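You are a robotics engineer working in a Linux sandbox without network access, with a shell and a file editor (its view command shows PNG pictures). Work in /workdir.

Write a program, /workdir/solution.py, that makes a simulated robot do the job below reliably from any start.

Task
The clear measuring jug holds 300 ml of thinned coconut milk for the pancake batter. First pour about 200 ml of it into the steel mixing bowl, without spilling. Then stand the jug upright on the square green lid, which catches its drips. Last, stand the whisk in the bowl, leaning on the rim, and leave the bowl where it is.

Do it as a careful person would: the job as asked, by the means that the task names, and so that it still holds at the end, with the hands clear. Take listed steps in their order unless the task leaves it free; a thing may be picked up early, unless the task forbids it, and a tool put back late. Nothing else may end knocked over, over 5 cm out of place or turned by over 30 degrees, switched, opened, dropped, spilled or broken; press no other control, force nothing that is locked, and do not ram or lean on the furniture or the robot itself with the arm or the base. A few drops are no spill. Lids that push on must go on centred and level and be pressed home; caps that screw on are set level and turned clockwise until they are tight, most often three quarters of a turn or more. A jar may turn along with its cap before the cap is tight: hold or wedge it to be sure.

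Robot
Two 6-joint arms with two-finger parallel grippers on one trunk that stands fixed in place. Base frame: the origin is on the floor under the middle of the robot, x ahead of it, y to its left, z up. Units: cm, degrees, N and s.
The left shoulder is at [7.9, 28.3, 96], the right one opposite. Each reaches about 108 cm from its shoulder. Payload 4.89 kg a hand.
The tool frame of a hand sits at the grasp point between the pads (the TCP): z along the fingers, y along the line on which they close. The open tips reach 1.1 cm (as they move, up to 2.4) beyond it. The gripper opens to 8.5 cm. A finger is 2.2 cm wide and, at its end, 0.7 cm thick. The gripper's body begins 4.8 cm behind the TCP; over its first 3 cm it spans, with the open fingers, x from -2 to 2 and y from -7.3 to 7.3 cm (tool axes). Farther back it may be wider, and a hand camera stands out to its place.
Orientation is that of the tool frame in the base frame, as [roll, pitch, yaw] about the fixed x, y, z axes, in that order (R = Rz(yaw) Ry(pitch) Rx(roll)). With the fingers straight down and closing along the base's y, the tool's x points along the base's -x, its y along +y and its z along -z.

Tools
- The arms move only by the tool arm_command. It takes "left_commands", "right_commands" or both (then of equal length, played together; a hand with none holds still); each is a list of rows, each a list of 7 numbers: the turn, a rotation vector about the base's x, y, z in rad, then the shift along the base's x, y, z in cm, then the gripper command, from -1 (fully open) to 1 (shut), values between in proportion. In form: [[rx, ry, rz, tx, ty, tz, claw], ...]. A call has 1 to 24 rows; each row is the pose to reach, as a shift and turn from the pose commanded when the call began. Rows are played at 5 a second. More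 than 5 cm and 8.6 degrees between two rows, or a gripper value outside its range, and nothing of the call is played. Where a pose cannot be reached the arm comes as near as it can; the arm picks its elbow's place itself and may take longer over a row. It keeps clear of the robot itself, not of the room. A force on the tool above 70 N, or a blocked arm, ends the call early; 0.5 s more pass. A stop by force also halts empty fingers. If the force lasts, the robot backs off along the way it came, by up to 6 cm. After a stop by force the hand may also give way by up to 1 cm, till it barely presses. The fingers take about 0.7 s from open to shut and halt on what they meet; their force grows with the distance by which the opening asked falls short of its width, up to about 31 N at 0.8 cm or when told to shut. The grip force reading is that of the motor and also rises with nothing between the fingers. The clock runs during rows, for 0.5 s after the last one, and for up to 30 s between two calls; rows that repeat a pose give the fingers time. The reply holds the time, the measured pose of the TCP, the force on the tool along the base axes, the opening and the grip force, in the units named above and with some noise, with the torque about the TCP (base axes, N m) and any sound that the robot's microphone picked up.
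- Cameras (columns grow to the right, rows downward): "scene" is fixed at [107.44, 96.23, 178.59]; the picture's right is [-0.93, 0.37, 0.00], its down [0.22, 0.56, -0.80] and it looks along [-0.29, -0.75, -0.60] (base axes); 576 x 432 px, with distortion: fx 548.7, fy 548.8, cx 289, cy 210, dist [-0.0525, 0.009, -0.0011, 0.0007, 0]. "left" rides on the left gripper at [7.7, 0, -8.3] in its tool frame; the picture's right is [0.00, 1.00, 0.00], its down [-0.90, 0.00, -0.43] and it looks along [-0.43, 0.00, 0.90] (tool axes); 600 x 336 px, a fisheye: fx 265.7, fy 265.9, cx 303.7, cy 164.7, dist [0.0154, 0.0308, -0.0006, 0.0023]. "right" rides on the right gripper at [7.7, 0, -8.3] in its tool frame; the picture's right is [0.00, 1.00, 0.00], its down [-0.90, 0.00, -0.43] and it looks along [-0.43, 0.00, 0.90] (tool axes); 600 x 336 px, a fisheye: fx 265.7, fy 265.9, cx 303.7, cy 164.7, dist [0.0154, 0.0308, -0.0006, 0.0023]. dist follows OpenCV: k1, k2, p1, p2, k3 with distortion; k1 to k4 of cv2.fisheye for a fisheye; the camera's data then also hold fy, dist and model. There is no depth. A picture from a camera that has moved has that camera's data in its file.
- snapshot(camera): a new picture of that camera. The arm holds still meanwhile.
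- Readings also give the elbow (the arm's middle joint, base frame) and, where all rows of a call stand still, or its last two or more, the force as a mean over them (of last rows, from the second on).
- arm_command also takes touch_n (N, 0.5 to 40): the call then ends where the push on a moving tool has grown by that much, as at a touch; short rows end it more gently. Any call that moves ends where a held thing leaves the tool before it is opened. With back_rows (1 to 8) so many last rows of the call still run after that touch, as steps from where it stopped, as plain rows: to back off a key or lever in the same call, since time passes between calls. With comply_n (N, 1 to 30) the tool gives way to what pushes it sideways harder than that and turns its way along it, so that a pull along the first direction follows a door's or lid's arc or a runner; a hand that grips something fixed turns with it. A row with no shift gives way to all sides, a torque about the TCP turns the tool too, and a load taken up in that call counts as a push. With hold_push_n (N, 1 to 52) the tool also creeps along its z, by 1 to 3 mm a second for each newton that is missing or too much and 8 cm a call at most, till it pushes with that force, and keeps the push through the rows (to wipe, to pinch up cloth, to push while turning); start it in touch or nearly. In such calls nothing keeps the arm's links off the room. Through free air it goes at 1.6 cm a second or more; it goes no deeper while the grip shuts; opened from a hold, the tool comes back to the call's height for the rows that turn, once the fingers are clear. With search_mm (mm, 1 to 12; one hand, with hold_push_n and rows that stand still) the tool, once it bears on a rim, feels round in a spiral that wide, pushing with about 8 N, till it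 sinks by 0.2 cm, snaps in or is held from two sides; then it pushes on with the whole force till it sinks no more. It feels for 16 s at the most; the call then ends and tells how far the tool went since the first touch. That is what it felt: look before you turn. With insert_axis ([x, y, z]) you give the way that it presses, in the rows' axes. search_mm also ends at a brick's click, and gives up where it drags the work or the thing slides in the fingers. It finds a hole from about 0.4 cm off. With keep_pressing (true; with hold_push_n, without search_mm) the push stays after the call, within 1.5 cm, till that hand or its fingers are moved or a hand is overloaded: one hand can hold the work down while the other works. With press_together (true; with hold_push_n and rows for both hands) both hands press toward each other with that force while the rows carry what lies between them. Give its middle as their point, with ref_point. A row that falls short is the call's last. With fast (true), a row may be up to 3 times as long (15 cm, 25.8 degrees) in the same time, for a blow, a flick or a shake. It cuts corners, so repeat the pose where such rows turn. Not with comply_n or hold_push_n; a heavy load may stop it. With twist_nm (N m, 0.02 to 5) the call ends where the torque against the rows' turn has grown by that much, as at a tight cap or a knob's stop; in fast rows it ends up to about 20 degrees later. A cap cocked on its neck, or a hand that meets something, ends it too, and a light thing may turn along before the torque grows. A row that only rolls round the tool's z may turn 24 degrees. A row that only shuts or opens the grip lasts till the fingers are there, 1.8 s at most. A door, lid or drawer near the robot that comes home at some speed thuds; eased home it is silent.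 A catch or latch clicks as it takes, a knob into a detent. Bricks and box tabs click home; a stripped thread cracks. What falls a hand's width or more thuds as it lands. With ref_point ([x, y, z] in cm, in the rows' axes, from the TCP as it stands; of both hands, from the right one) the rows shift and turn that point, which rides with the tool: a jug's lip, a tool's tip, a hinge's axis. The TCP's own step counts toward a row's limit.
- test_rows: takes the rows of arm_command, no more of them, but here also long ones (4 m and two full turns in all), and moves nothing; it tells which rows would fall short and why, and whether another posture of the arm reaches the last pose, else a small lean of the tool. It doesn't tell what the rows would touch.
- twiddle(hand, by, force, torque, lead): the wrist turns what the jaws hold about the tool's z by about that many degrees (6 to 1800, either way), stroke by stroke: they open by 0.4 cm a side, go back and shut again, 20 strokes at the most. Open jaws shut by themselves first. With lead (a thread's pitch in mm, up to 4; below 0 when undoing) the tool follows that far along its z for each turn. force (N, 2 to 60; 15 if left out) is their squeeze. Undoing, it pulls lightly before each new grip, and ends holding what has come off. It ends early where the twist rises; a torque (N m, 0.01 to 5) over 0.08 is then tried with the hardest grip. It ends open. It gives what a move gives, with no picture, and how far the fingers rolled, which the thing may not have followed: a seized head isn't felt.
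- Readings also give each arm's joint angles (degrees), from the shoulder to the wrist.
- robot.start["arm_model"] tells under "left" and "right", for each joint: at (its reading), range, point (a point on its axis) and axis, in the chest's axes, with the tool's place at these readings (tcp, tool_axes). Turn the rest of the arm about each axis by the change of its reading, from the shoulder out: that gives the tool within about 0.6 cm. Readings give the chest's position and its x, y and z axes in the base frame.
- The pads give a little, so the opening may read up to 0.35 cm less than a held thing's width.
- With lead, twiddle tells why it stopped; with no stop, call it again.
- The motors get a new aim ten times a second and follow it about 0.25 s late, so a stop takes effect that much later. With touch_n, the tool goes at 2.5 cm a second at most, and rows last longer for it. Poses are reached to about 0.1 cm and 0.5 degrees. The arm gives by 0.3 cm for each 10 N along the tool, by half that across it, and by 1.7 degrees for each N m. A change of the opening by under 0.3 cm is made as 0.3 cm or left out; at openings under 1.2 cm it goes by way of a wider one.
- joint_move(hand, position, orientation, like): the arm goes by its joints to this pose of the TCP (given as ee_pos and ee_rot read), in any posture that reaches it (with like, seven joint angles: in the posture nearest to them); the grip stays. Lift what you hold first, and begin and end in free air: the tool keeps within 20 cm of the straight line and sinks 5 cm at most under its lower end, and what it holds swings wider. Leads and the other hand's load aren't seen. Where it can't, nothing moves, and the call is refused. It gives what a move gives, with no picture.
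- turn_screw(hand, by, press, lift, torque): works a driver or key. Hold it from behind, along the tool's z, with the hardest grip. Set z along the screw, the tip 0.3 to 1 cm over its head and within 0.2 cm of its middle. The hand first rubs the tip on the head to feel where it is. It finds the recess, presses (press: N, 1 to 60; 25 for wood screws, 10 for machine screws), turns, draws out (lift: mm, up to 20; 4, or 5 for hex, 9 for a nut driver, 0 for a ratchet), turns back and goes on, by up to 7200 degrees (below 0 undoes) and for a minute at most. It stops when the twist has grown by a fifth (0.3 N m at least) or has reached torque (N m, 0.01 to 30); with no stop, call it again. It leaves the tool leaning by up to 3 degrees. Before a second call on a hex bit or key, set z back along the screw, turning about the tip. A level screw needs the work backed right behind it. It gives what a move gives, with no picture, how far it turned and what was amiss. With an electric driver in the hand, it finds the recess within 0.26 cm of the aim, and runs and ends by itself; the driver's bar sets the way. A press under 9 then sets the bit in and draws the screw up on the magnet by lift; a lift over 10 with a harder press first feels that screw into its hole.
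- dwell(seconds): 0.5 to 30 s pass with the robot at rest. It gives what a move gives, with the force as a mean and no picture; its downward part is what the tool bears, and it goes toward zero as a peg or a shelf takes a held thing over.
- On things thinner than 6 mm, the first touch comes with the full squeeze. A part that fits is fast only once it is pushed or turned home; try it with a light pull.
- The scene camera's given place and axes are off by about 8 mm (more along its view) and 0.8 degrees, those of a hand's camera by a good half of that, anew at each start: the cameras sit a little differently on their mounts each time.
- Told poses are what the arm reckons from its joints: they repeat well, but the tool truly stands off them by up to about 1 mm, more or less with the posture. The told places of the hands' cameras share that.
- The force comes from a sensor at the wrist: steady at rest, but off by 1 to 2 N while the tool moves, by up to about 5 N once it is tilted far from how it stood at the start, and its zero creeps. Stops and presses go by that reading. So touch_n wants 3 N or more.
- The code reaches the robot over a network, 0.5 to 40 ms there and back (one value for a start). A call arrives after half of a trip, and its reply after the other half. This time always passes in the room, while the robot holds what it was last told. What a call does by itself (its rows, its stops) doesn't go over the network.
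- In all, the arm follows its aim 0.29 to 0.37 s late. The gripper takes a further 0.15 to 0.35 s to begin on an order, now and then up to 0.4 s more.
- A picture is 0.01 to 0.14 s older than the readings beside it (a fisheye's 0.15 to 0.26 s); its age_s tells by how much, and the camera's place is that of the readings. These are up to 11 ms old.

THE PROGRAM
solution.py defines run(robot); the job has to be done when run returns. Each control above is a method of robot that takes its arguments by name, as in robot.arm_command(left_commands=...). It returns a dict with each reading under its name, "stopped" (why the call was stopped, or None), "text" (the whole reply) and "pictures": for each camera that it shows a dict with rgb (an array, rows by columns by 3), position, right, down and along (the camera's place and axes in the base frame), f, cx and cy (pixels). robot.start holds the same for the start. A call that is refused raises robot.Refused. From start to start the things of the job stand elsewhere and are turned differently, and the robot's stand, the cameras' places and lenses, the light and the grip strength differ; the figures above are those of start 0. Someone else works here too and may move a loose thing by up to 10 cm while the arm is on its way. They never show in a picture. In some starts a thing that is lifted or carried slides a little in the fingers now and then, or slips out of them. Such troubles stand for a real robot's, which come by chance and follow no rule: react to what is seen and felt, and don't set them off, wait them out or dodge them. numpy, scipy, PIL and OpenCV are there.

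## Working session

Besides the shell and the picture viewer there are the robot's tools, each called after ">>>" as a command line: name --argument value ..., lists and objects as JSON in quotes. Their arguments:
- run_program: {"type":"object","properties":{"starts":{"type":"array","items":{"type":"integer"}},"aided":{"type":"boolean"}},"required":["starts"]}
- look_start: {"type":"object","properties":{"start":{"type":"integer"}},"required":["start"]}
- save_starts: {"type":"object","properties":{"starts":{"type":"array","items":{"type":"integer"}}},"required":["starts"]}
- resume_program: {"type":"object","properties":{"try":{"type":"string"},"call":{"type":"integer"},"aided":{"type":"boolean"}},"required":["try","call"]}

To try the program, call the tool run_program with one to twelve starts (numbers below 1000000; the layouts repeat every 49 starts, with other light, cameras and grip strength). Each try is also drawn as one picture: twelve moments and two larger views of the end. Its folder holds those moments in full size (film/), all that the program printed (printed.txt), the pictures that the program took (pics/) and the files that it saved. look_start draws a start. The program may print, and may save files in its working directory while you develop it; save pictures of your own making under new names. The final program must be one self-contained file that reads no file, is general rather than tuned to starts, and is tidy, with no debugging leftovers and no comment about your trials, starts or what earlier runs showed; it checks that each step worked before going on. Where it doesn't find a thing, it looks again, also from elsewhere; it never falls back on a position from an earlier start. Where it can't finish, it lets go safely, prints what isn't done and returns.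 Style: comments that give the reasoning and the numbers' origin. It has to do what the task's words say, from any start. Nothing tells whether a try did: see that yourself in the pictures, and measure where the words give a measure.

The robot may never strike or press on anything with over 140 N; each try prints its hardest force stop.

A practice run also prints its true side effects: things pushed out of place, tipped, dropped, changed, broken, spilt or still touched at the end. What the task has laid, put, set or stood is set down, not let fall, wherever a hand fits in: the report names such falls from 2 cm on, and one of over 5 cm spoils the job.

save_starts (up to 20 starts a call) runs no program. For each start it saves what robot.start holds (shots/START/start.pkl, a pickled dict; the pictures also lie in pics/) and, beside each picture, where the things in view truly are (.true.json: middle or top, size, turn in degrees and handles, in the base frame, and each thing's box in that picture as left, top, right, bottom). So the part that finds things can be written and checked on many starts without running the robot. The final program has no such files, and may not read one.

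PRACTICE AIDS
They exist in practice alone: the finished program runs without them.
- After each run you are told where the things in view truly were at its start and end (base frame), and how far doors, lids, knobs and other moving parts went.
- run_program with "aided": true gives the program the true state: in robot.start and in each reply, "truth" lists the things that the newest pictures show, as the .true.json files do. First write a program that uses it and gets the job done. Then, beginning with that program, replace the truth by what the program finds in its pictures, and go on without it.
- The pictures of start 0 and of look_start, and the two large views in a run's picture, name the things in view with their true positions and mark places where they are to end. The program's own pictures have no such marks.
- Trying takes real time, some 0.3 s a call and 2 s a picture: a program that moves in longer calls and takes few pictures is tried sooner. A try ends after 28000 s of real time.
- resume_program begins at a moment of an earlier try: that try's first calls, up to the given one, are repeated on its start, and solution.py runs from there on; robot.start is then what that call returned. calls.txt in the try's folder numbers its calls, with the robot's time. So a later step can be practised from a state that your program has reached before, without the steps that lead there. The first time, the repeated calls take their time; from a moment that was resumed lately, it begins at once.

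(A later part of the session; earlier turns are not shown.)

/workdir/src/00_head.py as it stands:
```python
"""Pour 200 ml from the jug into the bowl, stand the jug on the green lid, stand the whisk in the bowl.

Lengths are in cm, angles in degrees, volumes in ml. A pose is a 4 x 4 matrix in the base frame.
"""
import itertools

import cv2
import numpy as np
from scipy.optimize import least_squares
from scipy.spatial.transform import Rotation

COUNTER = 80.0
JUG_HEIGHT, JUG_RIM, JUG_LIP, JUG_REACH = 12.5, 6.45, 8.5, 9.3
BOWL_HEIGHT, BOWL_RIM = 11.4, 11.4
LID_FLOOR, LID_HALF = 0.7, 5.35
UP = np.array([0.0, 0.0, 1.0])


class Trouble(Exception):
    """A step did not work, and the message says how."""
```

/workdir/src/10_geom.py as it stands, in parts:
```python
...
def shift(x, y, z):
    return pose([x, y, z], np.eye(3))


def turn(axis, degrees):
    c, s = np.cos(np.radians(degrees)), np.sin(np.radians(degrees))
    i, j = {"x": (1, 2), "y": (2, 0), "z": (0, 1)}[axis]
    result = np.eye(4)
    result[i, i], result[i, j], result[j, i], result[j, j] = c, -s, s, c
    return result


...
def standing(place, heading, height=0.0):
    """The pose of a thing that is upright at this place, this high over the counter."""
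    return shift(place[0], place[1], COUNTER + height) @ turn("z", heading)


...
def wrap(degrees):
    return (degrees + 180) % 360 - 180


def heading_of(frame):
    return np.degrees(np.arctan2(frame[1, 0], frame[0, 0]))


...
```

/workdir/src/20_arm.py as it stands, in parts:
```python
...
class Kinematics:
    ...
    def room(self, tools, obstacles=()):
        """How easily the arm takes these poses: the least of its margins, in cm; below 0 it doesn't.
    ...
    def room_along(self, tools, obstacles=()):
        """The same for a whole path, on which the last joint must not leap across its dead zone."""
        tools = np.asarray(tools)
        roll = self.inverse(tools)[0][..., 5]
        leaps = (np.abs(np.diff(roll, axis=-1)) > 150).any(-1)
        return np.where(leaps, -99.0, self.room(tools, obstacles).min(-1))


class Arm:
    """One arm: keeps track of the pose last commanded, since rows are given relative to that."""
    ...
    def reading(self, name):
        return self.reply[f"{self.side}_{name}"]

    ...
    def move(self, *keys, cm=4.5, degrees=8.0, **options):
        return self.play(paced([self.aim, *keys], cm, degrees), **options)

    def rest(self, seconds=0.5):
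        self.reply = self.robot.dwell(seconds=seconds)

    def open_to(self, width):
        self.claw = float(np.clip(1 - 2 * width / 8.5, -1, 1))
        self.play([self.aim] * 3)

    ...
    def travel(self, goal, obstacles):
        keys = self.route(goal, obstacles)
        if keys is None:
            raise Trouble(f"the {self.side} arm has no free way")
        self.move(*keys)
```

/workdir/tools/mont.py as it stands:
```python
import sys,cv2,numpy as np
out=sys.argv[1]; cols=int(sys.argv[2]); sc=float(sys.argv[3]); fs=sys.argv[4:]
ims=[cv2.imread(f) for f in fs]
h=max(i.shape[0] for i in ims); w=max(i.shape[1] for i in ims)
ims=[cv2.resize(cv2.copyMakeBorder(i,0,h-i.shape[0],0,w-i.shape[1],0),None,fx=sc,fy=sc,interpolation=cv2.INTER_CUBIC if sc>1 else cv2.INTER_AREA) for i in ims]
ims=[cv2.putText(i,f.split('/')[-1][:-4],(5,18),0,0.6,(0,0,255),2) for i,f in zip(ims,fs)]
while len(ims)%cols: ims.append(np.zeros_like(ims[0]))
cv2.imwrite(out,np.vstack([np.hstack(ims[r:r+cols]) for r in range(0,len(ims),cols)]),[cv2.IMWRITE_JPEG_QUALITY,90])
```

View /workdir/v/m1.jpg

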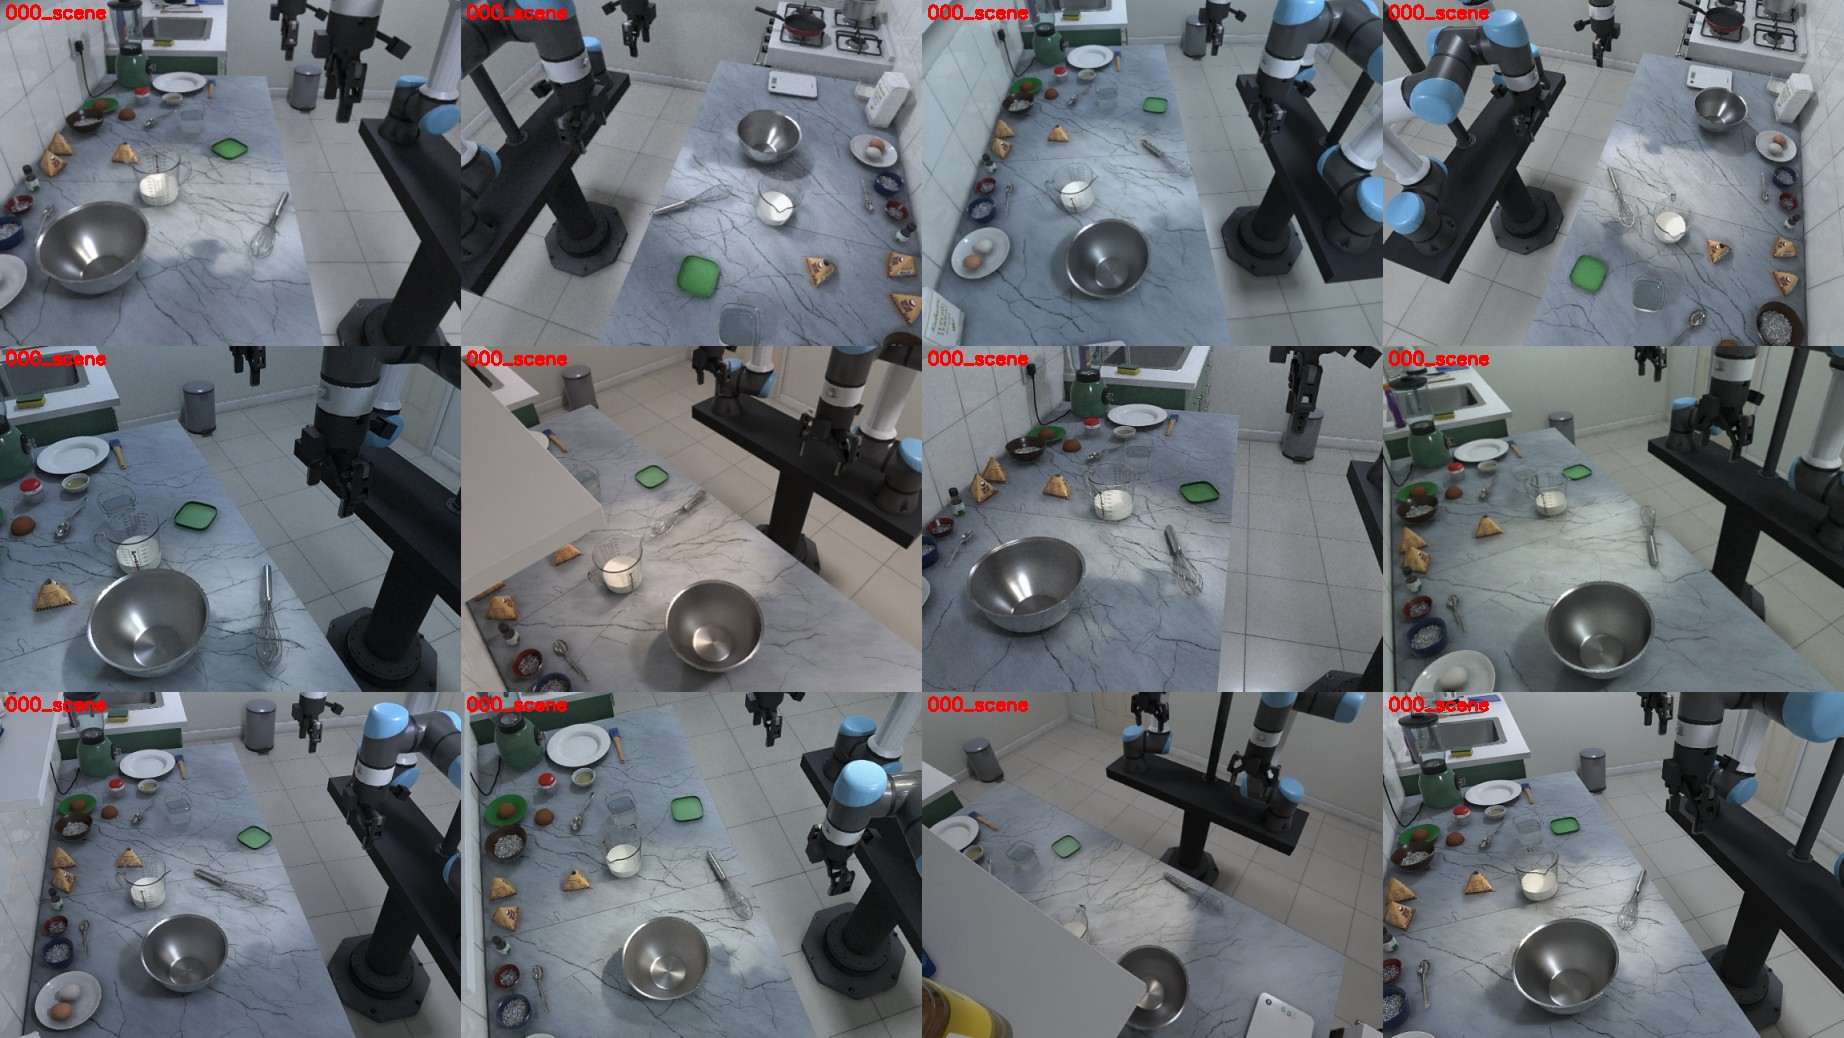

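```bash
cd /workdir; ls runs/013_start34 runs/013_start34/pics | head -60; cat runs/013_start34/printed.txt | head -40; python tools/reach.py 2>&1 | cut -c1-170
```

```text
runs/013_start34:
calls.txt
film
film.png
pics
printed.txt
solution.py

runs/013_start34/pics:
000_left.json
000_left.png
000_right.json
000_right.png
000_scene.json
000_scene.png
002_right.json
002_right.png
006_right.json
006_right.png
015_right.json
015_right.png
027_right.json
027_right.png
036_right.json
036_right.png
047_right.json
047_right.png
057_right.json
057_right.png
068_right.json
068_right.png
078_right.json
078_right.png
089_right.json
089_right.png
098_right.json
098_right.png
108_right.json
108_right.png
117_right.json
117_right.png
127_right.json
127_right.png
136_right.json
136_right.png
146_right.json
146_right.png
154_right.json
154_right.png
164_right.json
164_right.png
172_right.json
172_right.png
183_right.json
183_right.png
191_right.json
191_right.png
200_right.json
200_right.png
208_right.json
0.93 157 0 11 push [-0.1  0. ] 0.0 tilt 1 3 3 w 0.47 33.7 | at 42: 45 back 3 [0.1 0.  0.1]
0.93 -157 0 11 push [-0.1  0. ] 1.0 tilt 1 3 3 w 0.47 34.2 | at 42: 44 back 3 [ 0.1 -0.1  0.1]
0.93 157 0 10.3 push [-0.2  0. ] 0.0 tilt 1 3 3 w 0.47 33.5 | at 42: 44 back 3 [0. 0. 0.]
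0.93 157 -20 11 push [-0.1 -0. ] -1.0 tilt 0 2 2 w 0.52 34.5 | at 42: 43 back 2 [0. 0. 0.]
0.93 -157 -20 11 push [-0.2  0.2] 3.0 tilt 0 2 1 w 0.57 34.5 | at 42: 43 back 2 [-0.1  0.   0. ]
0.93 155 -30 11 push [-0.1  0. ] 0.0 tilt 0 2 2 w 0.57 34.5 | at 42: 43 back 2 [0. 0. 0.]
0.93 -155 -30 11 push [-0.2  0.2] 3.0 tilt 0 2 2 w 0.6 33.7 | at 42: 43 back 2 [0.  0.1 0.1]
0.93 h 60 9.0 push [0. 0.] 0.0 tilt 0 1 1 w 1.43 20.1 | at 42: 43 back 2 [ 0.   0.  -0.1]
0.93 h 70 9.0 push [0. 0.] 0.0 tilt 0 3 3 w 1.51 19.7 | at 42: 45 back 3 [ 0.   0.  -0.1]
1 157 0 11 push [-0.1 -0. ] -1.0 tilt 1 3 3 w 0.47 33.4 | at 42: 44 back 3 [0.  0.  0.1]
1 -157 0 11 push [-0.1  0. ] 2.0 tilt 1 3 3 w 0.47 34.2 | at 42: 44 back 3 [0. 0. 0.]
1 157 0 10.3 push [-0.1  0. ] 0.0 tilt 0 3 3 w 0.44 33.8 | at 42: 45 back 3 [0.1 0.  0. ]
1 157 -20 11 push [-0.1  0. ] 0.0 tilt 0 1 1 w 0.52 33.4 | at 42: 43 back 2 [0. 0. 0.]
1 -157 -20 11 push [-0.3  0.1] 3.0 tilt 0 2 2 w 0.57 34.4 | at 42: 43 back 2 [0. 0. 0.]
1 155 -30 11 push [-0.2  0. ] 1.0 tilt 0 2 2 w 0.57 34.8 | at 42: 44 back 2 [0.  0.1 0.1]
1 -155 -30 11 push [-0.3  0.1] 2.0 tilt 0 2 2 w 0.6 35.5 | at 42: 44 back 2 [ 0.  -0.1  0. ]
1 h 60 9.0 push [0. 0.] 0.0 tilt 0 0 0 w 1.48 35.2 | at 42: 42 back 1 [0. 0. 0.]
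1 h 70 9.0 push [0. 0.] 0.0 tilt 0 3 3 w 1.56 33.7 | at 42: 45 back 4 [ 0.   0.  -0.1]
[-7.9 -4.5 91.9 87.2 89.9 -8. ] 7.105427357601002e-15
[-49.  -19.6 102.4  82.7  90.  -49. ] 7.105427357601002e-15
 0 yaw    40 | left pour   7.3 +lid   7.3 pick+pour  -1.6 all  -1.6 | right pour  -5.2 +lid  -5.2 pick+pour  -5.2 all  -5.2 
 1 yaw  -168 | left pour   5.4 +lid   5.4 pick+pour   4.0 all   4.0 | right pour -11.7 +lid -11.7 pick+pour -11.7 all -11.7 
 2 yaw    93 | left pour   8.8 +lid   8.4 pick+pour   1.7 all   1.7 | right pour  -1.7 +lid  -1.7 pick+pour  -1.7 all  -1.7 
 3 yaw  -177 | left pour   7.3 +lid   7.3 pick+pour   6.6 all   6.6 | right pour  -8.0 +lid  -8.0 pick+pour  -8.0 all  -8.0 
 4 yaw  -160 | left pour   9.9 +lid   9.9 pick+pour   7.8 all   7.8 | right pour -10.3 +lid -10.3 pick+pour -10.3 all -10.3 
 5 yaw    90 | left pour   8.6 +lid   3.4 pick+pour   4.4 all   2.8 | right pour  -0.5 +lid  -0.5 pick+pour  -0.5 all  -0.5 
 6 yaw    -3 | left pour  10.6 +lid   8.0 pick+pour  -1.7 all  -1.7 | right pour -16.5 +lid -16.5 pick+pour -16.9 all -16.9 
 7 yaw  -178 | left pour   8.5 +lid   7.7 pick+pour   7.7 all   7.7 | right pour -15.8 +lid -15.8 pick+pour -15.8 all -15.8 
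 8 yaw   100 | left pour   7.0 +lid   7.0 pick+pour   3.9 all   3.9 | right pour -20.8 +lid -20.8 pick+pour -20.8 all -20.8 
 9 yaw   -87 | left pour   9.7 +lid   9.7 pick+pour   3.9 all   3.9 | right pour -12.3 +lid -12.3 pick+pour -12.3 all -12.3 
10 yaw   -85 | left pour  10.6 +lid   8.6 pick+pour   1.9 all   1.9 | right pour   2.5 +lid   2.5 pick+pour   2.5 all   2.5 
11 yaw  -108 | left pour   6.5 +lid   6.2 pick+pour   0.5 all   0.5 | right pour  -2.4 +lid  -2.4 pick+pour  -2.9 all  -2.9 
12 yaw    78 | left pour  10.2 +lid   1.3 pick+pour   5.9 all   1.1 | right pour -11.4 +lid -11.4 pick+pour -11.4 all -11.4 
13 yaw   -13 | left pour   8.3 +lid   8.2 pick+pour  -2.9 all  -2.9 | right pour   6.1 +lid   6.1 pick+pour   6.1 all   6.1 
14 yaw    53 | left pour  10.0 +lid   8.1 pick+pour   1.5 all   1.5 | right pour -10.0 +lid -10.0 pick+pour -10.0 all -10.0 
15 yaw    -3 | left pour   9.4 +lid   9.4 pick+pour  -4.1 all  -4.1 | right pour -13.2 +lid -13.2 pick+pour -13.2 all -13.2 
16 yaw  -100 | left pour   9.7 +lid   8.3 pick+pour   4.2 all   4.2 | right pour -10.8 +lid -10.8 pick+pour -10.8 all -10.8 
17 yaw    80 | left pour  10.4 +lid   7.9 pick+pour   6.2 all   6.2 | right pour   5.5 +lid   5.5 pick+pour   3.3 all   3.3 
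18 yaw    92 | left pour   8.0 +lid   7.2 pick+pour   5.6 all   4.7 | right pour  -4.1 +lid  -4.1 pick+pour  -4.1 all  -4.1 
19 yaw  -178 | left pour   7.7 +lid   7.5 pick+pour   7.5 all   7.5 | right pour  -5.5 +lid  -5.5 pick+pour  -5.5 all  -5.5 
20 yaw   158 | left pour   9.4 +lid   9.4 pick+pour   7.8 all   7.8 | right pour -16.4 +lid -16.4 pick+pour -16.4 all -16.4 
21 yaw    59 | left pour   5.8 +lid   5.1 pick+pour   4.4 all   4.4 | right pour  -8.3 +lid  -8.3 pick+pour  -8.3 all  -8.3 
22 yaw   -15 | left pour   6.8 +lid   6.8 pick+pour  -6.0 all  -6.0 | right pour -16.1 +lid -16.1 pick+pour -16.3 all -16.3 
23 yaw   132 | left pour   7.8 +lid   6.7 pick+pour   4.6 all   4.6 | right pour -16.6 +lid -16.6 pick+pour -16.6 all -16.6 
24 yaw   113 | left pour   8.5 +lid   7.7 pick+pour   5.1 all   5.1 | right pour -17.6 +lid -17.6 pick+pour -17.7 all -17.7 
25 yaw  -176 | left pour  10.2 +lid   8.2 pick+pour   8.2 all   8.2 | right pour  -4.8 +lid  -4.8 pick+pour  -4.8 all  -4.8 
26 yaw   -52 | left pour  10.4 +lid   7.9 pick+pour   4.5 all   4.5 | right pour -10.7 +lid -10.7 pick+pour -11.1 all -11.1 
27 yaw  -155 | left pour   5.4 +lid   5.4 pick+pour   0.7 all   0.7 | right pour -13.5 +lid -13.5 pick+pour -13.5 all -13.5 
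28 yaw   107 | left pour  10.2 +lid   9.7 pick+pour   4.3 all   4.3 | right pour  -1.7 +lid  -1.7 pick+pour  -1.7 all  -1.7 
29 yaw    69 | left pour   8.6 +lid   8.6 pick+pour   5.5 all   5.5 | right pour -15.7 +lid -15.7 pick+pour -15.7 all -15.7 
30 yaw   -41 | left pour   8.6 +lid   6.9 pick+pour -10.4 all -10.4 | right pour -16.4 +lid -16.4 pick+pour -16.4 all -16.4 
31 yaw   -14 | left pour   8.7 +lid   8.7 pick+pour -12.2 all -12.2 | right pour  -9.8 +lid  -9.8 pick+pour -10.0 all -10.0 
32 yaw   107 | left pour   8.0 +lid   7.7 pick+pour   4.0 all   4.0 | right pour -17.9 +lid -17.9 pick+pour -18.0 all -18.0 
33 yaw   155 | left pour  10.0 +lid   7.7 pick+pour   8.2 all   7.7 | right pour   5.7 +lid   5.7 pick+pour   3.5 all   3.5 
34 yaw  -176 | left pour  10.4 +lid   8.9 pick+pour   8.9 all   8.9 | right pour   5.8 +lid   5.8 pick+pour   4.5 all   4.5 
35 yaw   -13 | left pour   5.6 +lid   5.6 pick+pour  -9.2 all  -9.2 | right pour -16.8 +lid -16.8 pick+pour -17.8 all -17.8 
36 yaw  -128 | left pour   8.2 +lid   3.1 pick+pour  -3.4 all  -3.4 | right pour   1.7 +lid   1.7 pick+pour   1.5 all   1.5 
37 yaw  -169 | left pour   8.7 +lid   8.7 pick+pour   7.5 all   7.5 | right pour -19.2 +lid -19.2 pick+pour -19.2 all -19.2 
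38 yaw    -6 | left pour   6.2 +lid   5.6 pick+pour  -3.3 all  -3.3 | right pour  -7.8 +lid  -7.8 pick+pour  -8.1 all  -8.1 
39 yaw  -139 | left pour   9.1 +lid   8.0 pick+pour   7.1 all   7.1 | right pour  -5.5 +lid  -5.5 pick+pour  -6.8 all  -6.8 
40 yaw     6 | left pour   9.0 +lid   7.9 pick+pour   5.2 all   5.2 | right pour  -5.2 +lid  -5.2 pick+pour  -5.7 all  -5.7 
41 yaw   -80 | left pour   9.4 +lid   7.1 pick+pour   5.0 all   4.3 | right pour -17.0 +lid -17.0 pick+pour -17.5 all -17.5 
42 yaw   -83 | left pour   8.3 +lid   7.6 pick+pour   1.4 all   1.4 | right pour  -4.5 +lid  -4.5 pick+pour  -4.8 all  -4.8 
43 yaw  -168 | left pour   3.3 +lid   3.3 pick+pour  -1.7 all  -1.7 | right pour -20.9 +lid -20.9 pick+pour -20.9 all -20.9 
44 yaw   158 | left pour  10.6 +lid   8.0 pick+pour   8.0 all   8.0 | right pour   1.3 +lid   1.3 pick+pour   1.0 all   1.0 
45 yaw  -169 | left pour   8.9 +lid   7.7 pick+pour   6.5 all   6.5 | right pour  -5.8 +lid  -5.8 pick+pour  -5.8 all  -5.8 
46 yaw   -85 | left pour  10.2 +lid  -1.7 pick+pour   1.6 all  -1.7 | right pour   3.0 +lid   3.0 pick+pour   3.0 all   3.0 
47 yaw  -106 | left pour   8.4 +lid   2.9 pick+pour   1.4 all   1.4 | right pour -10.6 +lid -10.6 pick+pour -10.8 all -10.8 
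48 yaw  -138 | left pour   9.8 +lid   8.2 pick+pour   7.7 all   7.7 | right pour -10.2 +lid -10.2 pick+pour -10.2 all -10.2 
```

```bash
cd /workdir; P=runs/013_start34/pics; python tools/mont.py v/m1.jpg 3 1.05 $P/002_right.png $P/006_right.png $P/015_right.png $P/027_right.png $P/036_right.png $P/068_right.png $P/078_right.png $P/108_right.png $P/117_right.png
```

```text
(no output)
```

View /workdir/v/m1.jpg

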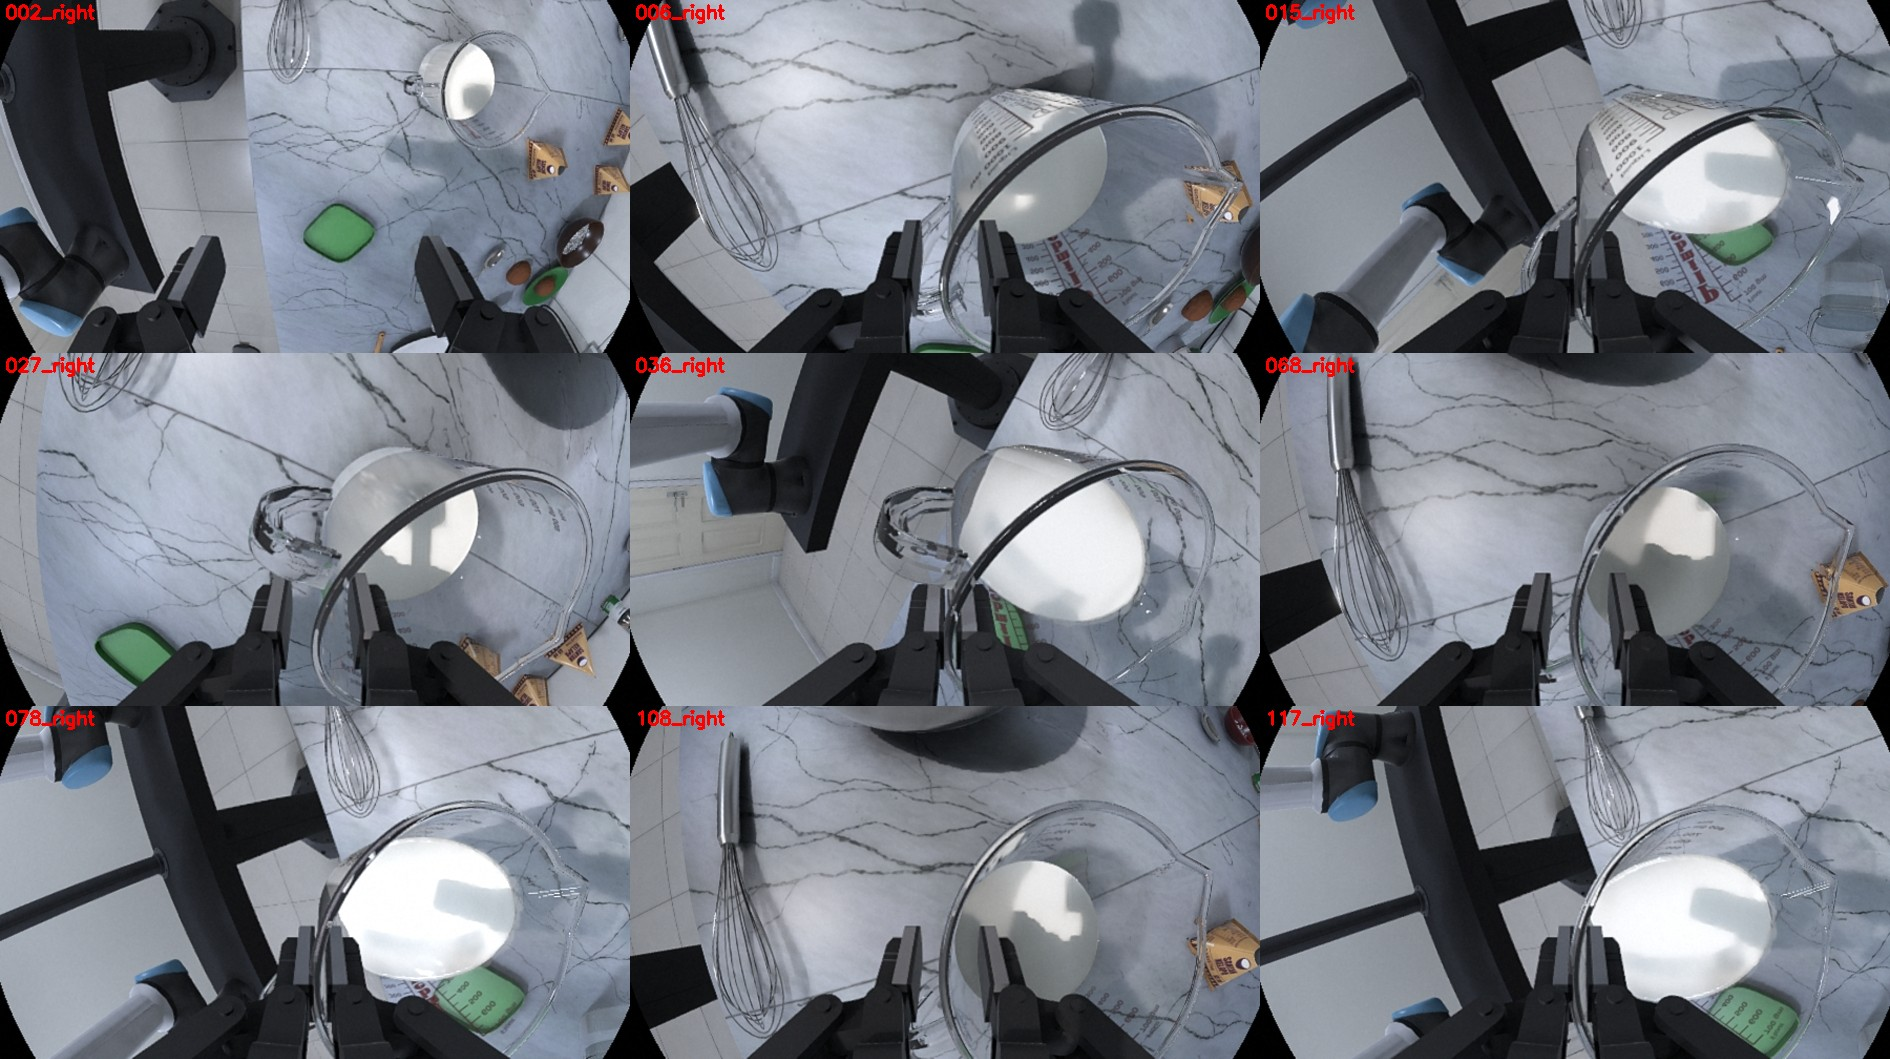

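```bash
cd /workdir; cat > dev/aid.py <<'E'
import pickle
def truth(rep):
    t=rep['truth']; t=t['things'] if isinstance(t,dict) else t
    return {x['name']:x for x in t}
def true_jug(rep):
    j=truth(rep)['measuring jug']; return standing(j['centre'],j['yaw']+180,j['foot_top_z'][0]-80)@shift(.35,0,0)
def true_whisk(rep):
    w=truth(rep)['whisk']; h=np.array(w['handles'][0]); c=np.array(w['centre']); d=c-h
    return standing(c,w['yaw'])
E
cat > dev/e9.py <<'E'
def whisk_grip(side,lean,at=-9.0):
    return shift(at,0,1.3)@turn('y',-lean)@turn('z',90+90*side)@turn('y',180)@shift(0,0,-1.3-lean*.02)
def run(robot):
    a=Arm(robot,'left'); r=robot.snapshot(camera='scene'); T=truth(r); print(T['whisk'])
    B=np.array(T['steel mixing bowl']['centre']); ob=[(B[0],B[1],11.5,11.5)]
    W=true_whisk(r)
    Gs=[whisk_grip(s,0) for s in(1,-1)]
    hs=np.arange(-180,180,15)
    def inbowl(h,off,pitch,up=0): return standing(B,h,up)@shift(off,0,3.1)@turn('y',pitch+4.3)@shift(-10,0,-2.7)
    best=max((min(a.model.room_along([W@G,shift(0,0,15)@W@G,inbowl(h,3,32,8)@G],ob),a.model.room(inbowl(h,3,32)@G)),i,h) for i,G in enumerate(Gs) for h in hs)
    print(best); G=Gs[best[1]]; h=best[2]
    a.open_to(4.5); a.travel(shift(0,0,12)@W@G,ob); robot.snapshot(camera='left'); a.move(W@G,cm=2); a.rest(1); print('empty',a.reading('mean force'),a.reading('ft_torque'))
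    a.open_to(0); a.rest(1); print('grip',a.reading('gripper_width'),a.reading('grip_force'),a.reading('mean force'))
    a.move(shift(0,0,6)@a.aim,cm=2); a.rest(2); print('held',a.reading('mean force'),a.reading('ft_torque'),truth(robot.snapshot(camera='left'))['whisk'])
    a.move(shift(0,0,12)@a.aim)
    for off,pitch in ((3.5,33),(1.5,37),(0,40)):
        a.move(inbowl(h,off,pitch,10)@G); robot.snapshot(camera='left')
        a.move(inbowl(h,off,pitch,1.5)@G,cm=2)
        t=a.move(inbowl(h,off,pitch,-1.5)@G,cm=.25,touch_n=3); print('touch',t,a.reply['stopped'],a.aim[2,3]-(inbowl(h,off,pitch)@G)[2,3])
        r=robot.snapshot(camera='left'); print(truth(r)['whisk'],truth(r)['steel mixing bowl'])
        a.open_to(4.5); a.rest(2); r=robot.snapshot(camera='left'); print(truth(r)['whisk'])
        P=a.aim; a.move(a.aim@shift(0,0,-10),cm=2); a.rest(2); robot.snapshot(camera='left'); r=robot.snapshot(camera='scene'); print(truth(r)['whisk'],truth(r)['steel mixing bowl'])
        if off==0: break
        a.move(P,cm=2); a.open_to(0); print('regrip',a.reading('gripper_width')); a.move(shift(0,0,10)@a.aim,cm=2)
E
cat src/00_head.py src/10_geom.py src/20_arm.py dev/aid.py dev/e9.py > solution.py
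```

```text
(no output)
```

>>> run_program --starts '[34]' --aided true

```text
start 34: the program ran to its end; ended at 76 s after 54 calls; force stops 0; side effects: none; picture: runs/014_start34/film.png
truly, at the start (base frame, cm): measuring jug middle [76.5, -5.4, 86.3], turned -176.0 degrees; steel mixing bowl middle [75.5, 20.0, 85.7], turned -82.0 degrees; green tub lid middle [61.4, -33.0, 80.5], turned 52.0 degrees; whisk middle [54.7, 7.6, 82.7], turned -95.0 degrees; mixing bowl top [75.5, 20.0, 80.4], turned -82.0 degrees
truly, at the end (base frame, cm): measuring jug middle [76.5, -5.4, 86.3], turned -176.0 degrees; steel mixing bowl middle [76.0, 20.9, 85.7], turned -82.0 degrees; green tub lid middle [61.4, -33.0, 80.5], turned 52.0 degrees; whisk middle [72.8, 16.0, 90.0], turned 59.0 degrees; mixing bowl top [76.0, 20.9, 80.4], turned -82.0 degrees
: [76.0, 20.9, 85.8], 'size': [23.0, 22.6, 11.5], 'yaw': -83.0, 'tilt': 0, 'foot_top_z': [80.0, 91.5]}
{'name': 'whisk', 'centre': [73.2, 16.5, 90.3], 'size': [28.9, 5.6, 5.3], 'yaw': 58.0, 'tilt': 33, 'foot_top_z': [80.1, 100.5], 'handles': [[69.6, 10.0, 93.6]]}
{'name': 'whisk', 'centre': [73.2, 16.5, 90.3], 'size': [28.9, 5.6, 5.3], 'yaw': 58.0, 'tilt': 33, 'foot_top_z': [80.1, 100.5], 'handles': [[69.6, 10.0, 93.6]]} {'name': 'steel mixing bowl', 'centre': [76.0, 20.9, 85.7], 'size': [23.0, 22.6, 11.5], 'yaw': -83.0, 'tilt': 0, 'foot_top_z': [80.0, 91.5]}
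regrip 2.03
touch True stopped in row 12 (left hand): the force on the tool changed by as much as was asked; the commanded pose now lies on the row's line, as far along as the tool got -0.5649052779074424
{'name': 'whisk', 'centre': [72.6, 15.3, 90.0], 'size': [28.9, 5.6, 5.3], 'yaw': 59.0, 'tilt': 36, 'foot_top_z': [79.2, 100.7], 'handles': [[69.1, 8.9, 93.6]]} {'name': 'steel mixing bowl', 'centre': [75.9, 20.6, 86.0], 'size': [23.0, 22.6, 11.5], 'yaw': -82.0, 'tilt': 4, 'foot_top_z': [79.3, 92.7]}
{'name': 'whisk', 'centre': [72.8, 16.0, 90.0], 'size': [28.9, 5.6, 5.3], 'yaw': 58.0, 'tilt': 40, 'foot_top_z': [78.5, 101.4], 'handles': [[69.5, 9.9, 94.1]]}
{'name': 'whisk', 'centre': [72.8, 16.0, 90.0], 'size': [28.9, 5.6, 5.3], 'yaw': 58.0, 'tilt': 40, 'foot_top_z': [78.5, 101.4], 'handles': [[69.5, 9.9, 94.1]]} {'name': 'steel mixing bowl', 'centre': [76.0, 20.9, 85.7], 'size': [23.0, 22.6, 11.5], 'yaw': -83.0, 'tilt': 0, 'foot_top_z': [80.0, 91.5]}
regrip 2.03
touch True stopped in row 12 (left hand): the force on the tool changed by as much as was asked; the commanded pose now lies on the row's line, as far along as the tool got -0.7083211498187296
{'name': 'whisk', 'centre': [72.5, 15.1, 90.4], 'size': [28.9, 5.6, 5.3], 'yaw': 59.0, 'tilt': 41, 'foot_top_z': [78.8, 102.1], 'handles': [[69.2, 9.1, 94.7]]} {'name': 'steel mixing bowl', 'centre': [76.0, 20.9, 85.8], 'size': [23.0, 22.6, 11.5], 'yaw': -83.0, 'tilt': 1, 'foot_top_z': [79.9, 91.7]}
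{'name': 'whisk', 'centre': [72.8, 16.0, 90.0], 'size': [28.9, 5.6, 5.3], 'yaw': 59.0, 'tilt': 40, 'foot_top_z': [78.5, 101.4], 'handles': [[69.5, 9.9, 94.2]]}
{'name': 'whisk', 'centre': [72.8, 16.0, 90.0], 'size': [28.9, 5.6, 5.3], 'yaw': 59.0, 'tilt': 40, 'foot_top_z': [78.5, 101.4], 'handles': [[69.5, 9.9, 94.2]]} {'name': 'steel mixing bowl', 'centre': [76.0, 20.9, 85.7], 'size': [23.0, 22.6, 11.5], 'yaw': -82.0, 'tilt': 0, 'foot_top_z': [80.0, 91.5]}
```

```bash
cd /workdir; cat runs/014_start34/printed.txt | cut -c1-330
```

```text
{'name': 'whisk', 'centre': [54.7, 7.6, 82.7], 'size': [28.9, 5.6, 5.3], 'yaw': -95.0, 'tilt': 0, 'foot_top_z': [80.0, 85.3], 'handles': [[55.1, 15.6, 81.4]]}
(array(5.94394681), 1, np.int64(60))
empty [0.47, 0.2, 0.54] [-0.05, 0.11, 0.01]
grip 2.03 35.9 [0.53, 0.22, 0.65]
held [-0.28, 0.19, -1.37] [0.03, -0.01, -0.02] {'name': 'whisk', 'centre': [54.8, 7.6, 88.6], 'size': [28.9, 5.6, 5.3], 'yaw': -95.0, 'tilt': 0, 'foot_top_z': [85.9, 91.3], 'handles': [[55.4, 15.6, 87.3]]}
touch True stopped in row 7 (left hand): the force on the tool changed by as much as was asked; the commanded pose now lies on the row's line, as far along as the tool got 0.4657677430369773
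{'name': 'whisk', 'centre': [73.4, 16.4, 90.3], 'size': [28.9, 5.6, 5.3], 'yaw': 59.0, 'tilt': 33, 'foot_top_z': [80.3, 100.3], 'handles': [[69.7, 10.0, 93.6]]} {'name': 'steel mixing bowl', 'centre': [76.0, 20.9, 85.8], 'size': [23.0, 22.6, 11.5], 'yaw': -83.0, 'tilt': 0, 'foot_top_z': [80.0, 91.5]}
{'name': 'whisk', 'centre': [73.2, 16.5, 90.3], 'size': [28.9, 5.6, 5.3], 'yaw': 58.0, 'tilt': 33, 'foot_top_z': [80.1, 100.5], 'handles': [[69.6, 10.0, 93.6]]}
{'name': 'whisk', 'centre': [73.2, 16.5, 90.3], 'size': [28.9, 5.6, 5.3], 'yaw': 58.0, 'tilt': 33, 'foot_top_z': [80.1, 100.5], 'handles': [[69.6, 10.0, 93.6]]} {'name': 'steel mixing bowl', 'centre': [76.0, 20.9, 85.7], 'size': [23.0, 22.6, 11.5], 'yaw': -83.0, 'tilt': 0, 'foot_top_z': [80.0, 91.5]}
regrip 2.03
touch True stopped in row 12 (left hand): the force on the tool changed by as much as was asked; the commanded pose now lies on the row's line, as far along as the tool got -0.5649052779074424
{'name': 'whisk', 'centre': [72.6, 15.3, 90.0], 'size': [28.9, 5.6, 5.3], 'yaw': 59.0, 'tilt': 36, 'foot_top_z': [79.2, 100.7], 'handles': [[69.1, 8.9, 93.6]]} {'name': 'steel mixing bowl', 'centre': [75.9, 20.6, 86.0], 'size': [23.0, 22.6, 11.5], 'yaw': -82.0, 'tilt': 4, 'foot_top_z': [79.3, 92.7]}
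{'name': 'whisk', 'centre': [72.8, 16.0, 90.0], 'size': [28.9, 5.6, 5.3], 'yaw': 58.0, 'tilt': 40, 'foot_top_z': [78.5, 101.4], 'handles': [[69.5, 9.9, 94.1]]}
{'name': 'whisk', 'centre': [72.8, 16.0, 90.0], 'size': [28.9, 5.6, 5.3], 'yaw': 58.0, 'tilt': 40, 'foot_top_z': [78.5, 101.4], 'handles': [[69.5, 9.9, 94.1]]} {'name': 'steel mixing bowl', 'centre': [76.0, 20.9, 85.7], 'size': [23.0, 22.6, 11.5], 'yaw': -83.0, 'tilt': 0, 'foot_top_z': [80.0, 91.5]}
regrip 2.03
touch True stopped in row 12 (left hand): the force on the tool changed by as much as was asked; the commanded pose now lies on the row's line, as far along as the tool got -0.7083211498187296
{'name': 'whisk', 'centre': [72.5, 15.1, 90.4], 'size': [28.9, 5.6, 5.3], 'yaw': 59.0, 'tilt': 41, 'foot_top_z': [78.8, 102.1], 'handles': [[69.2, 9.1, 94.7]]} {'name': 'steel mixing bowl', 'centre': [76.0, 20.9, 85.8], 'size': [23.0, 22.6, 11.5], 'yaw': -83.0, 'tilt': 1, 'foot_top_z': [79.9, 91.7]}
{'name': 'whisk', 'centre': [72.8, 16.0, 90.0], 'size': [28.9, 5.6, 5.3], 'yaw': 59.0, 'tilt': 40, 'foot_top_z': [78.5, 101.4], 'handles': [[69.5, 9.9, 94.2]]}
{'name': 'whisk', 'centre': [72.8, 16.0, 90.0], 'size': [28.9, 5.6, 5.3], 'yaw': 59.0, 'tilt': 40, 'foot_top_z': [78.5, 101.4], 'handles': [[69.5, 9.9, 94.2]]} {'name': 'steel mixing bowl', 'centre': [76.0, 20.9, 85.7], 'size': [23.0, 22.6, 11.5], 'yaw': -82.0, 'tilt': 0, 'foot_top_z': [80.0, 91.5]}
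```

View /workdir/runs/014_start34/film.png

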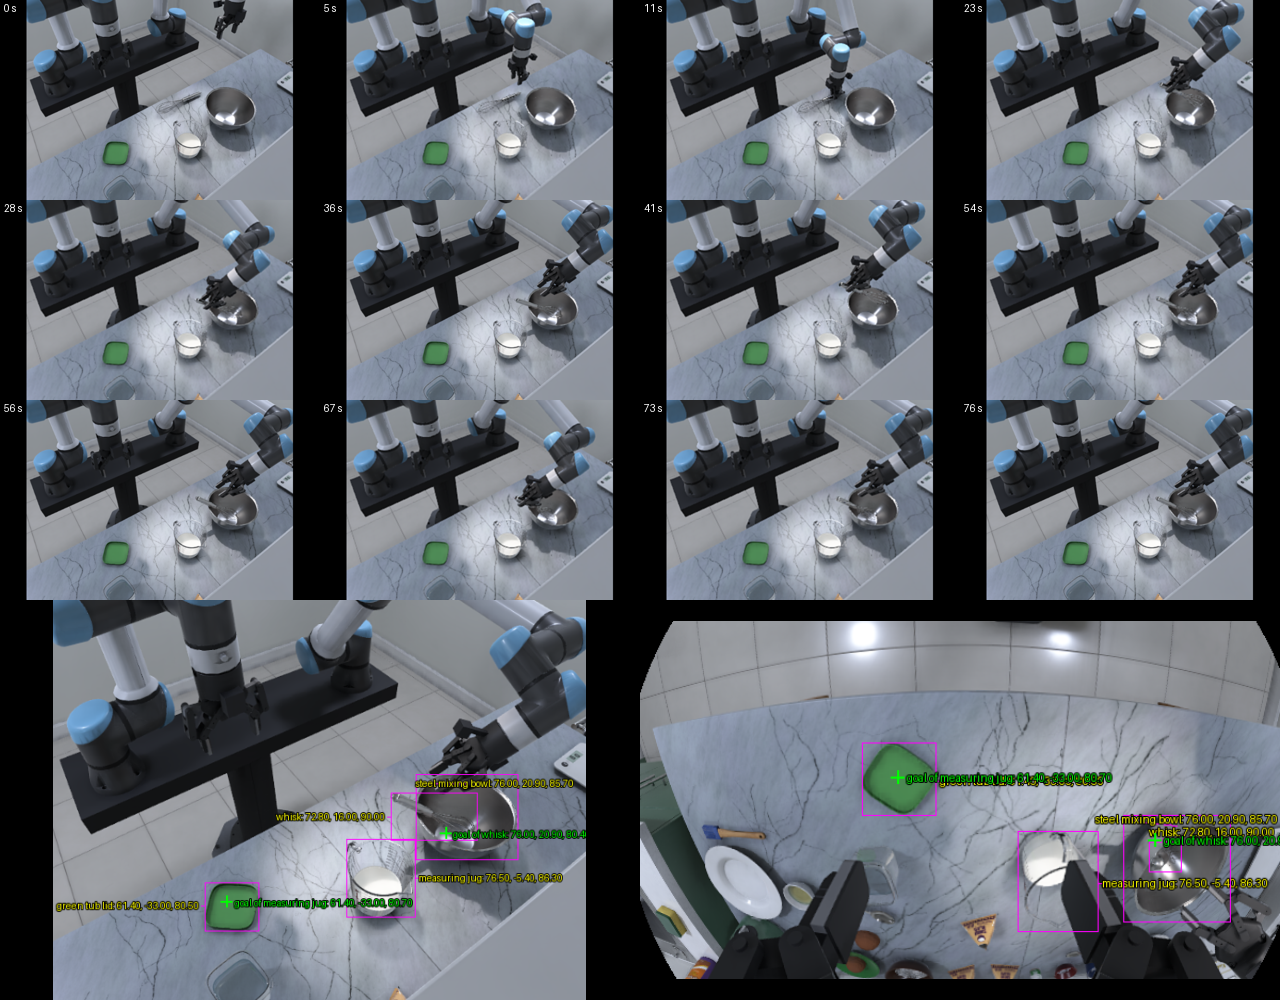

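```bash
cd /workdir; cat > dev/e10.py <<'E'
def rim_grip(angle,side,lean):
    return turn('z',angle)@shift(6.0,0,11)@turn('y',6.5)@turn('z',90*side)@turn('y',180+lean)@shift(0,0,-.5)
def run(robot):
    a=Arm(robot,'right'); r=robot.snapshot(camera='scene'); T=truth(r)
    B=np.array(T['steel mixing bowl']['centre']); ob=[(B[0],B[1],11.5,11.5)]
    J=true_jug(r); L=np.array(T['green tub lid']['centre']); ly=T['green tub lid']['yaw']
    Gs=[rim_grip(an,s,25) for an in (156,-156) for s in(1,-1)]
    best=max((a.model.room_along([J@G@shift(0,0,-6),J@G,standing(L,h,.7)@G],ob)-abs(wrap(h-heading_of(J)))/50,i,h) for i,G in enumerate(Gs) for h in range(-180,180,15))
    print(best); G=Gs[best[1]]; h=best[2]
    a.open_to(2.5); a.travel(J@G@shift(0,0,-8),ob); robot.snapshot(camera='right'); a.move(J@G,cm=1.5); a.open_to(0)
    a.move(shift(0,0,5)@a.aim,cm=2); a.rest(1); print(truth(robot.snapshot(camera='right'))['measuring jug'])
    for off,ang in ((0,0),(.4,0),(.8,0),(1.3,0),(2.0,0),(.8,45),(1.5,45)):
        P=L+off*np.array([np.cos(np.radians(ly+ang)),np.sin(np.radians(ly+ang)),0])
        a.move(standing(P,h,5)@G,cm=3); a.rest(); robot.snapshot(camera='right')
        a.move(standing(P,h,1.8)@G,cm=1.5)
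        t=a.move(standing(P,h,-.5)@G,cm=.25,touch_n=5); print('off',off,ang,'touch',t,a.aim[2,3]-(standing(P,h,0)@G)[2,3])
        r=robot.snapshot(camera='right'); j=truth(r)['measuring jug']; print('  held',(true_jug(r)[:2,3]-P[:2]).round(2),j['tilt'],j['foot_top_z'])
        a.open_to(2.5); a.rest(2); r=robot.snapshot(camera='right'); r=robot.snapshot(camera='scene'); j=truth(r)['measuring jug'];l=truth(r)['green tub lid']
        print('  free',(true_jug(r)[:2,3]-P[:2]).round(2),j['tilt'],j['foot_top_z'],l['centre'],l['tilt'],l['yaw'])
        L=np.array(l['centre']); a.move(true_jug(r)@G,cm=1); a.open_to(0); a.move(shift(0,0,5)@a.aim,cm=2)
    a.move(standing(L,h,1.8)@G,cm=1.5);a.move(standing(L,h,-.5)@G,cm=.25,touch_n=5);a.open_to(2.5);a.move(a.aim@shift(0,0,-8))
E
cat src/00_head.py src/10_geom.py src/20_arm.py dev/aid.py dev/e10.py > solution.py
```

```text
(no output)
```

>>> run_program --starts '[34]' --aided true

```text
start 34: the program ran to its end; ended at 125 s after 104 calls; force stops 0; side effects: none; picture: runs/015_start34/film.png
truly, at the start (base frame, cm): measuring jug middle [76.5, -5.4, 86.3], turned -176.0 degrees; steel mixing bowl middle [75.5, 20.0, 85.7], turned -82.0 degrees; green tub lid middle [61.4, -33.0, 80.5], turned 52.0 degrees; whisk middle [54.7, 7.6, 82.7], turned -95.0 degrees; mixing bowl top [75.5, 20.0, 80.4], turned -82.0 degrees
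truly, at the end (base frame, cm): measuring jug middle [60.2, -30.8, 86.9], turned -172.0 degrees; steel mixing bowl middle [75.5, 20.0, 85.7], turned -82.0 degrees; green tub lid middle [60.9, -30.9, 80.5], turned 71.0 degrees; whisk middle [54.7, 7.6, 82.7], turned -95.0 degrees; mixing bowl top [75.5, 20.0, 80.4], turned -82.0 degrees; square tub middle [79.5, -39.5, 84.1], turned -82.0 degrees; spoon middle [92.5, -46.5, 80.9], turned 60.0 degrees; oil dish middle [90.0, -61.0, 81.5], turned -90.0 degrees
(np.float64(9.526929363191352), 2, 0)
{'name': 'measuring jug', 'centre': [76.3, -5.3, 91.3], 'size': [17.9, 13.2, 12.6], 'yaw': -174.0, 'tilt': 0, 'foot_top_z': [84.9, 97.7], 'handles': [[68.1, -6.1, 93.4]]}
off 0 0 touch True 0.6697590451099273
  held [-0.15  0.21] 1 [80.6, 93.4]
  free [-0.15  0.21] 0 [80.6, 93.3] [61.5, -32.9, 80.5] 0 52.0
off 0.4 0 touch True 0.6497590451099171
  held [-0.1  0.1] 1 [80.6, 93.6]
  free [-0.2   0.09] 3 [80.1, 93.8] [61.5, -32.8, 80.5] 0 53.0
off 0.8 0 touch True 0.6797590451099182
  held [-0.14  0.19] 1 [80.9, 93.8]
  free [-0.44  0.07] 5 [79.8, 94.3] [61.4, -32.8, 80.5] 0 53.0
off 1.3 0 touch True 0.5397590451099177
  held [-0.25  0.31] 2 [80.7, 94.1]
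  free [-0.55  0.01] 6 [79.7, 94.4] [61.1, -32.6, 80.5] 0 52.0
off 2.0 0 touch True 0.5597590451099279
  held [-0.28  0.25] 2 [80.8, 94.0]
  free [-0.58 -0.04] 6 [79.7, 94.5] [61.0, -32.3, 80.6] 0 54.0
off 0.8 45 touch True 0.26975904510992166
  held [-0.35  0.33] 3 [80.4, 93.8]
  free [-0.25  0.13] 5 [80.0, 94.1] [61.3, -31.8, 80.5] 0 61.0
off 1.5 45 touch True 0.17975904510991825
  held [-0.27  0.44] 5 [80.3, 94.3]
  free [-0.37  0.24] 7 [80.0, 94.2] [61.1, -31.2, 80.5] 0 66.0
```

```bash
cd /workdir; P=runs/015_start34/pics; ls $P | grep png | head -14; python tools/mont.py v/m1.jpg 3 1.05 $(ls $P/*right.png | sed -n '2,7p') $(ls runs/014_start34/pics/*left.png | sed -n '2,7p')
```

```text
000_left.png
000_right.png
000_scene.png
001_scene.png
004_right.png
011_right.png
014_right.png
018_right.png
022_right.png
023_scene.png
030_right.png
033_right.png
037_right.png
038_scene.png
```

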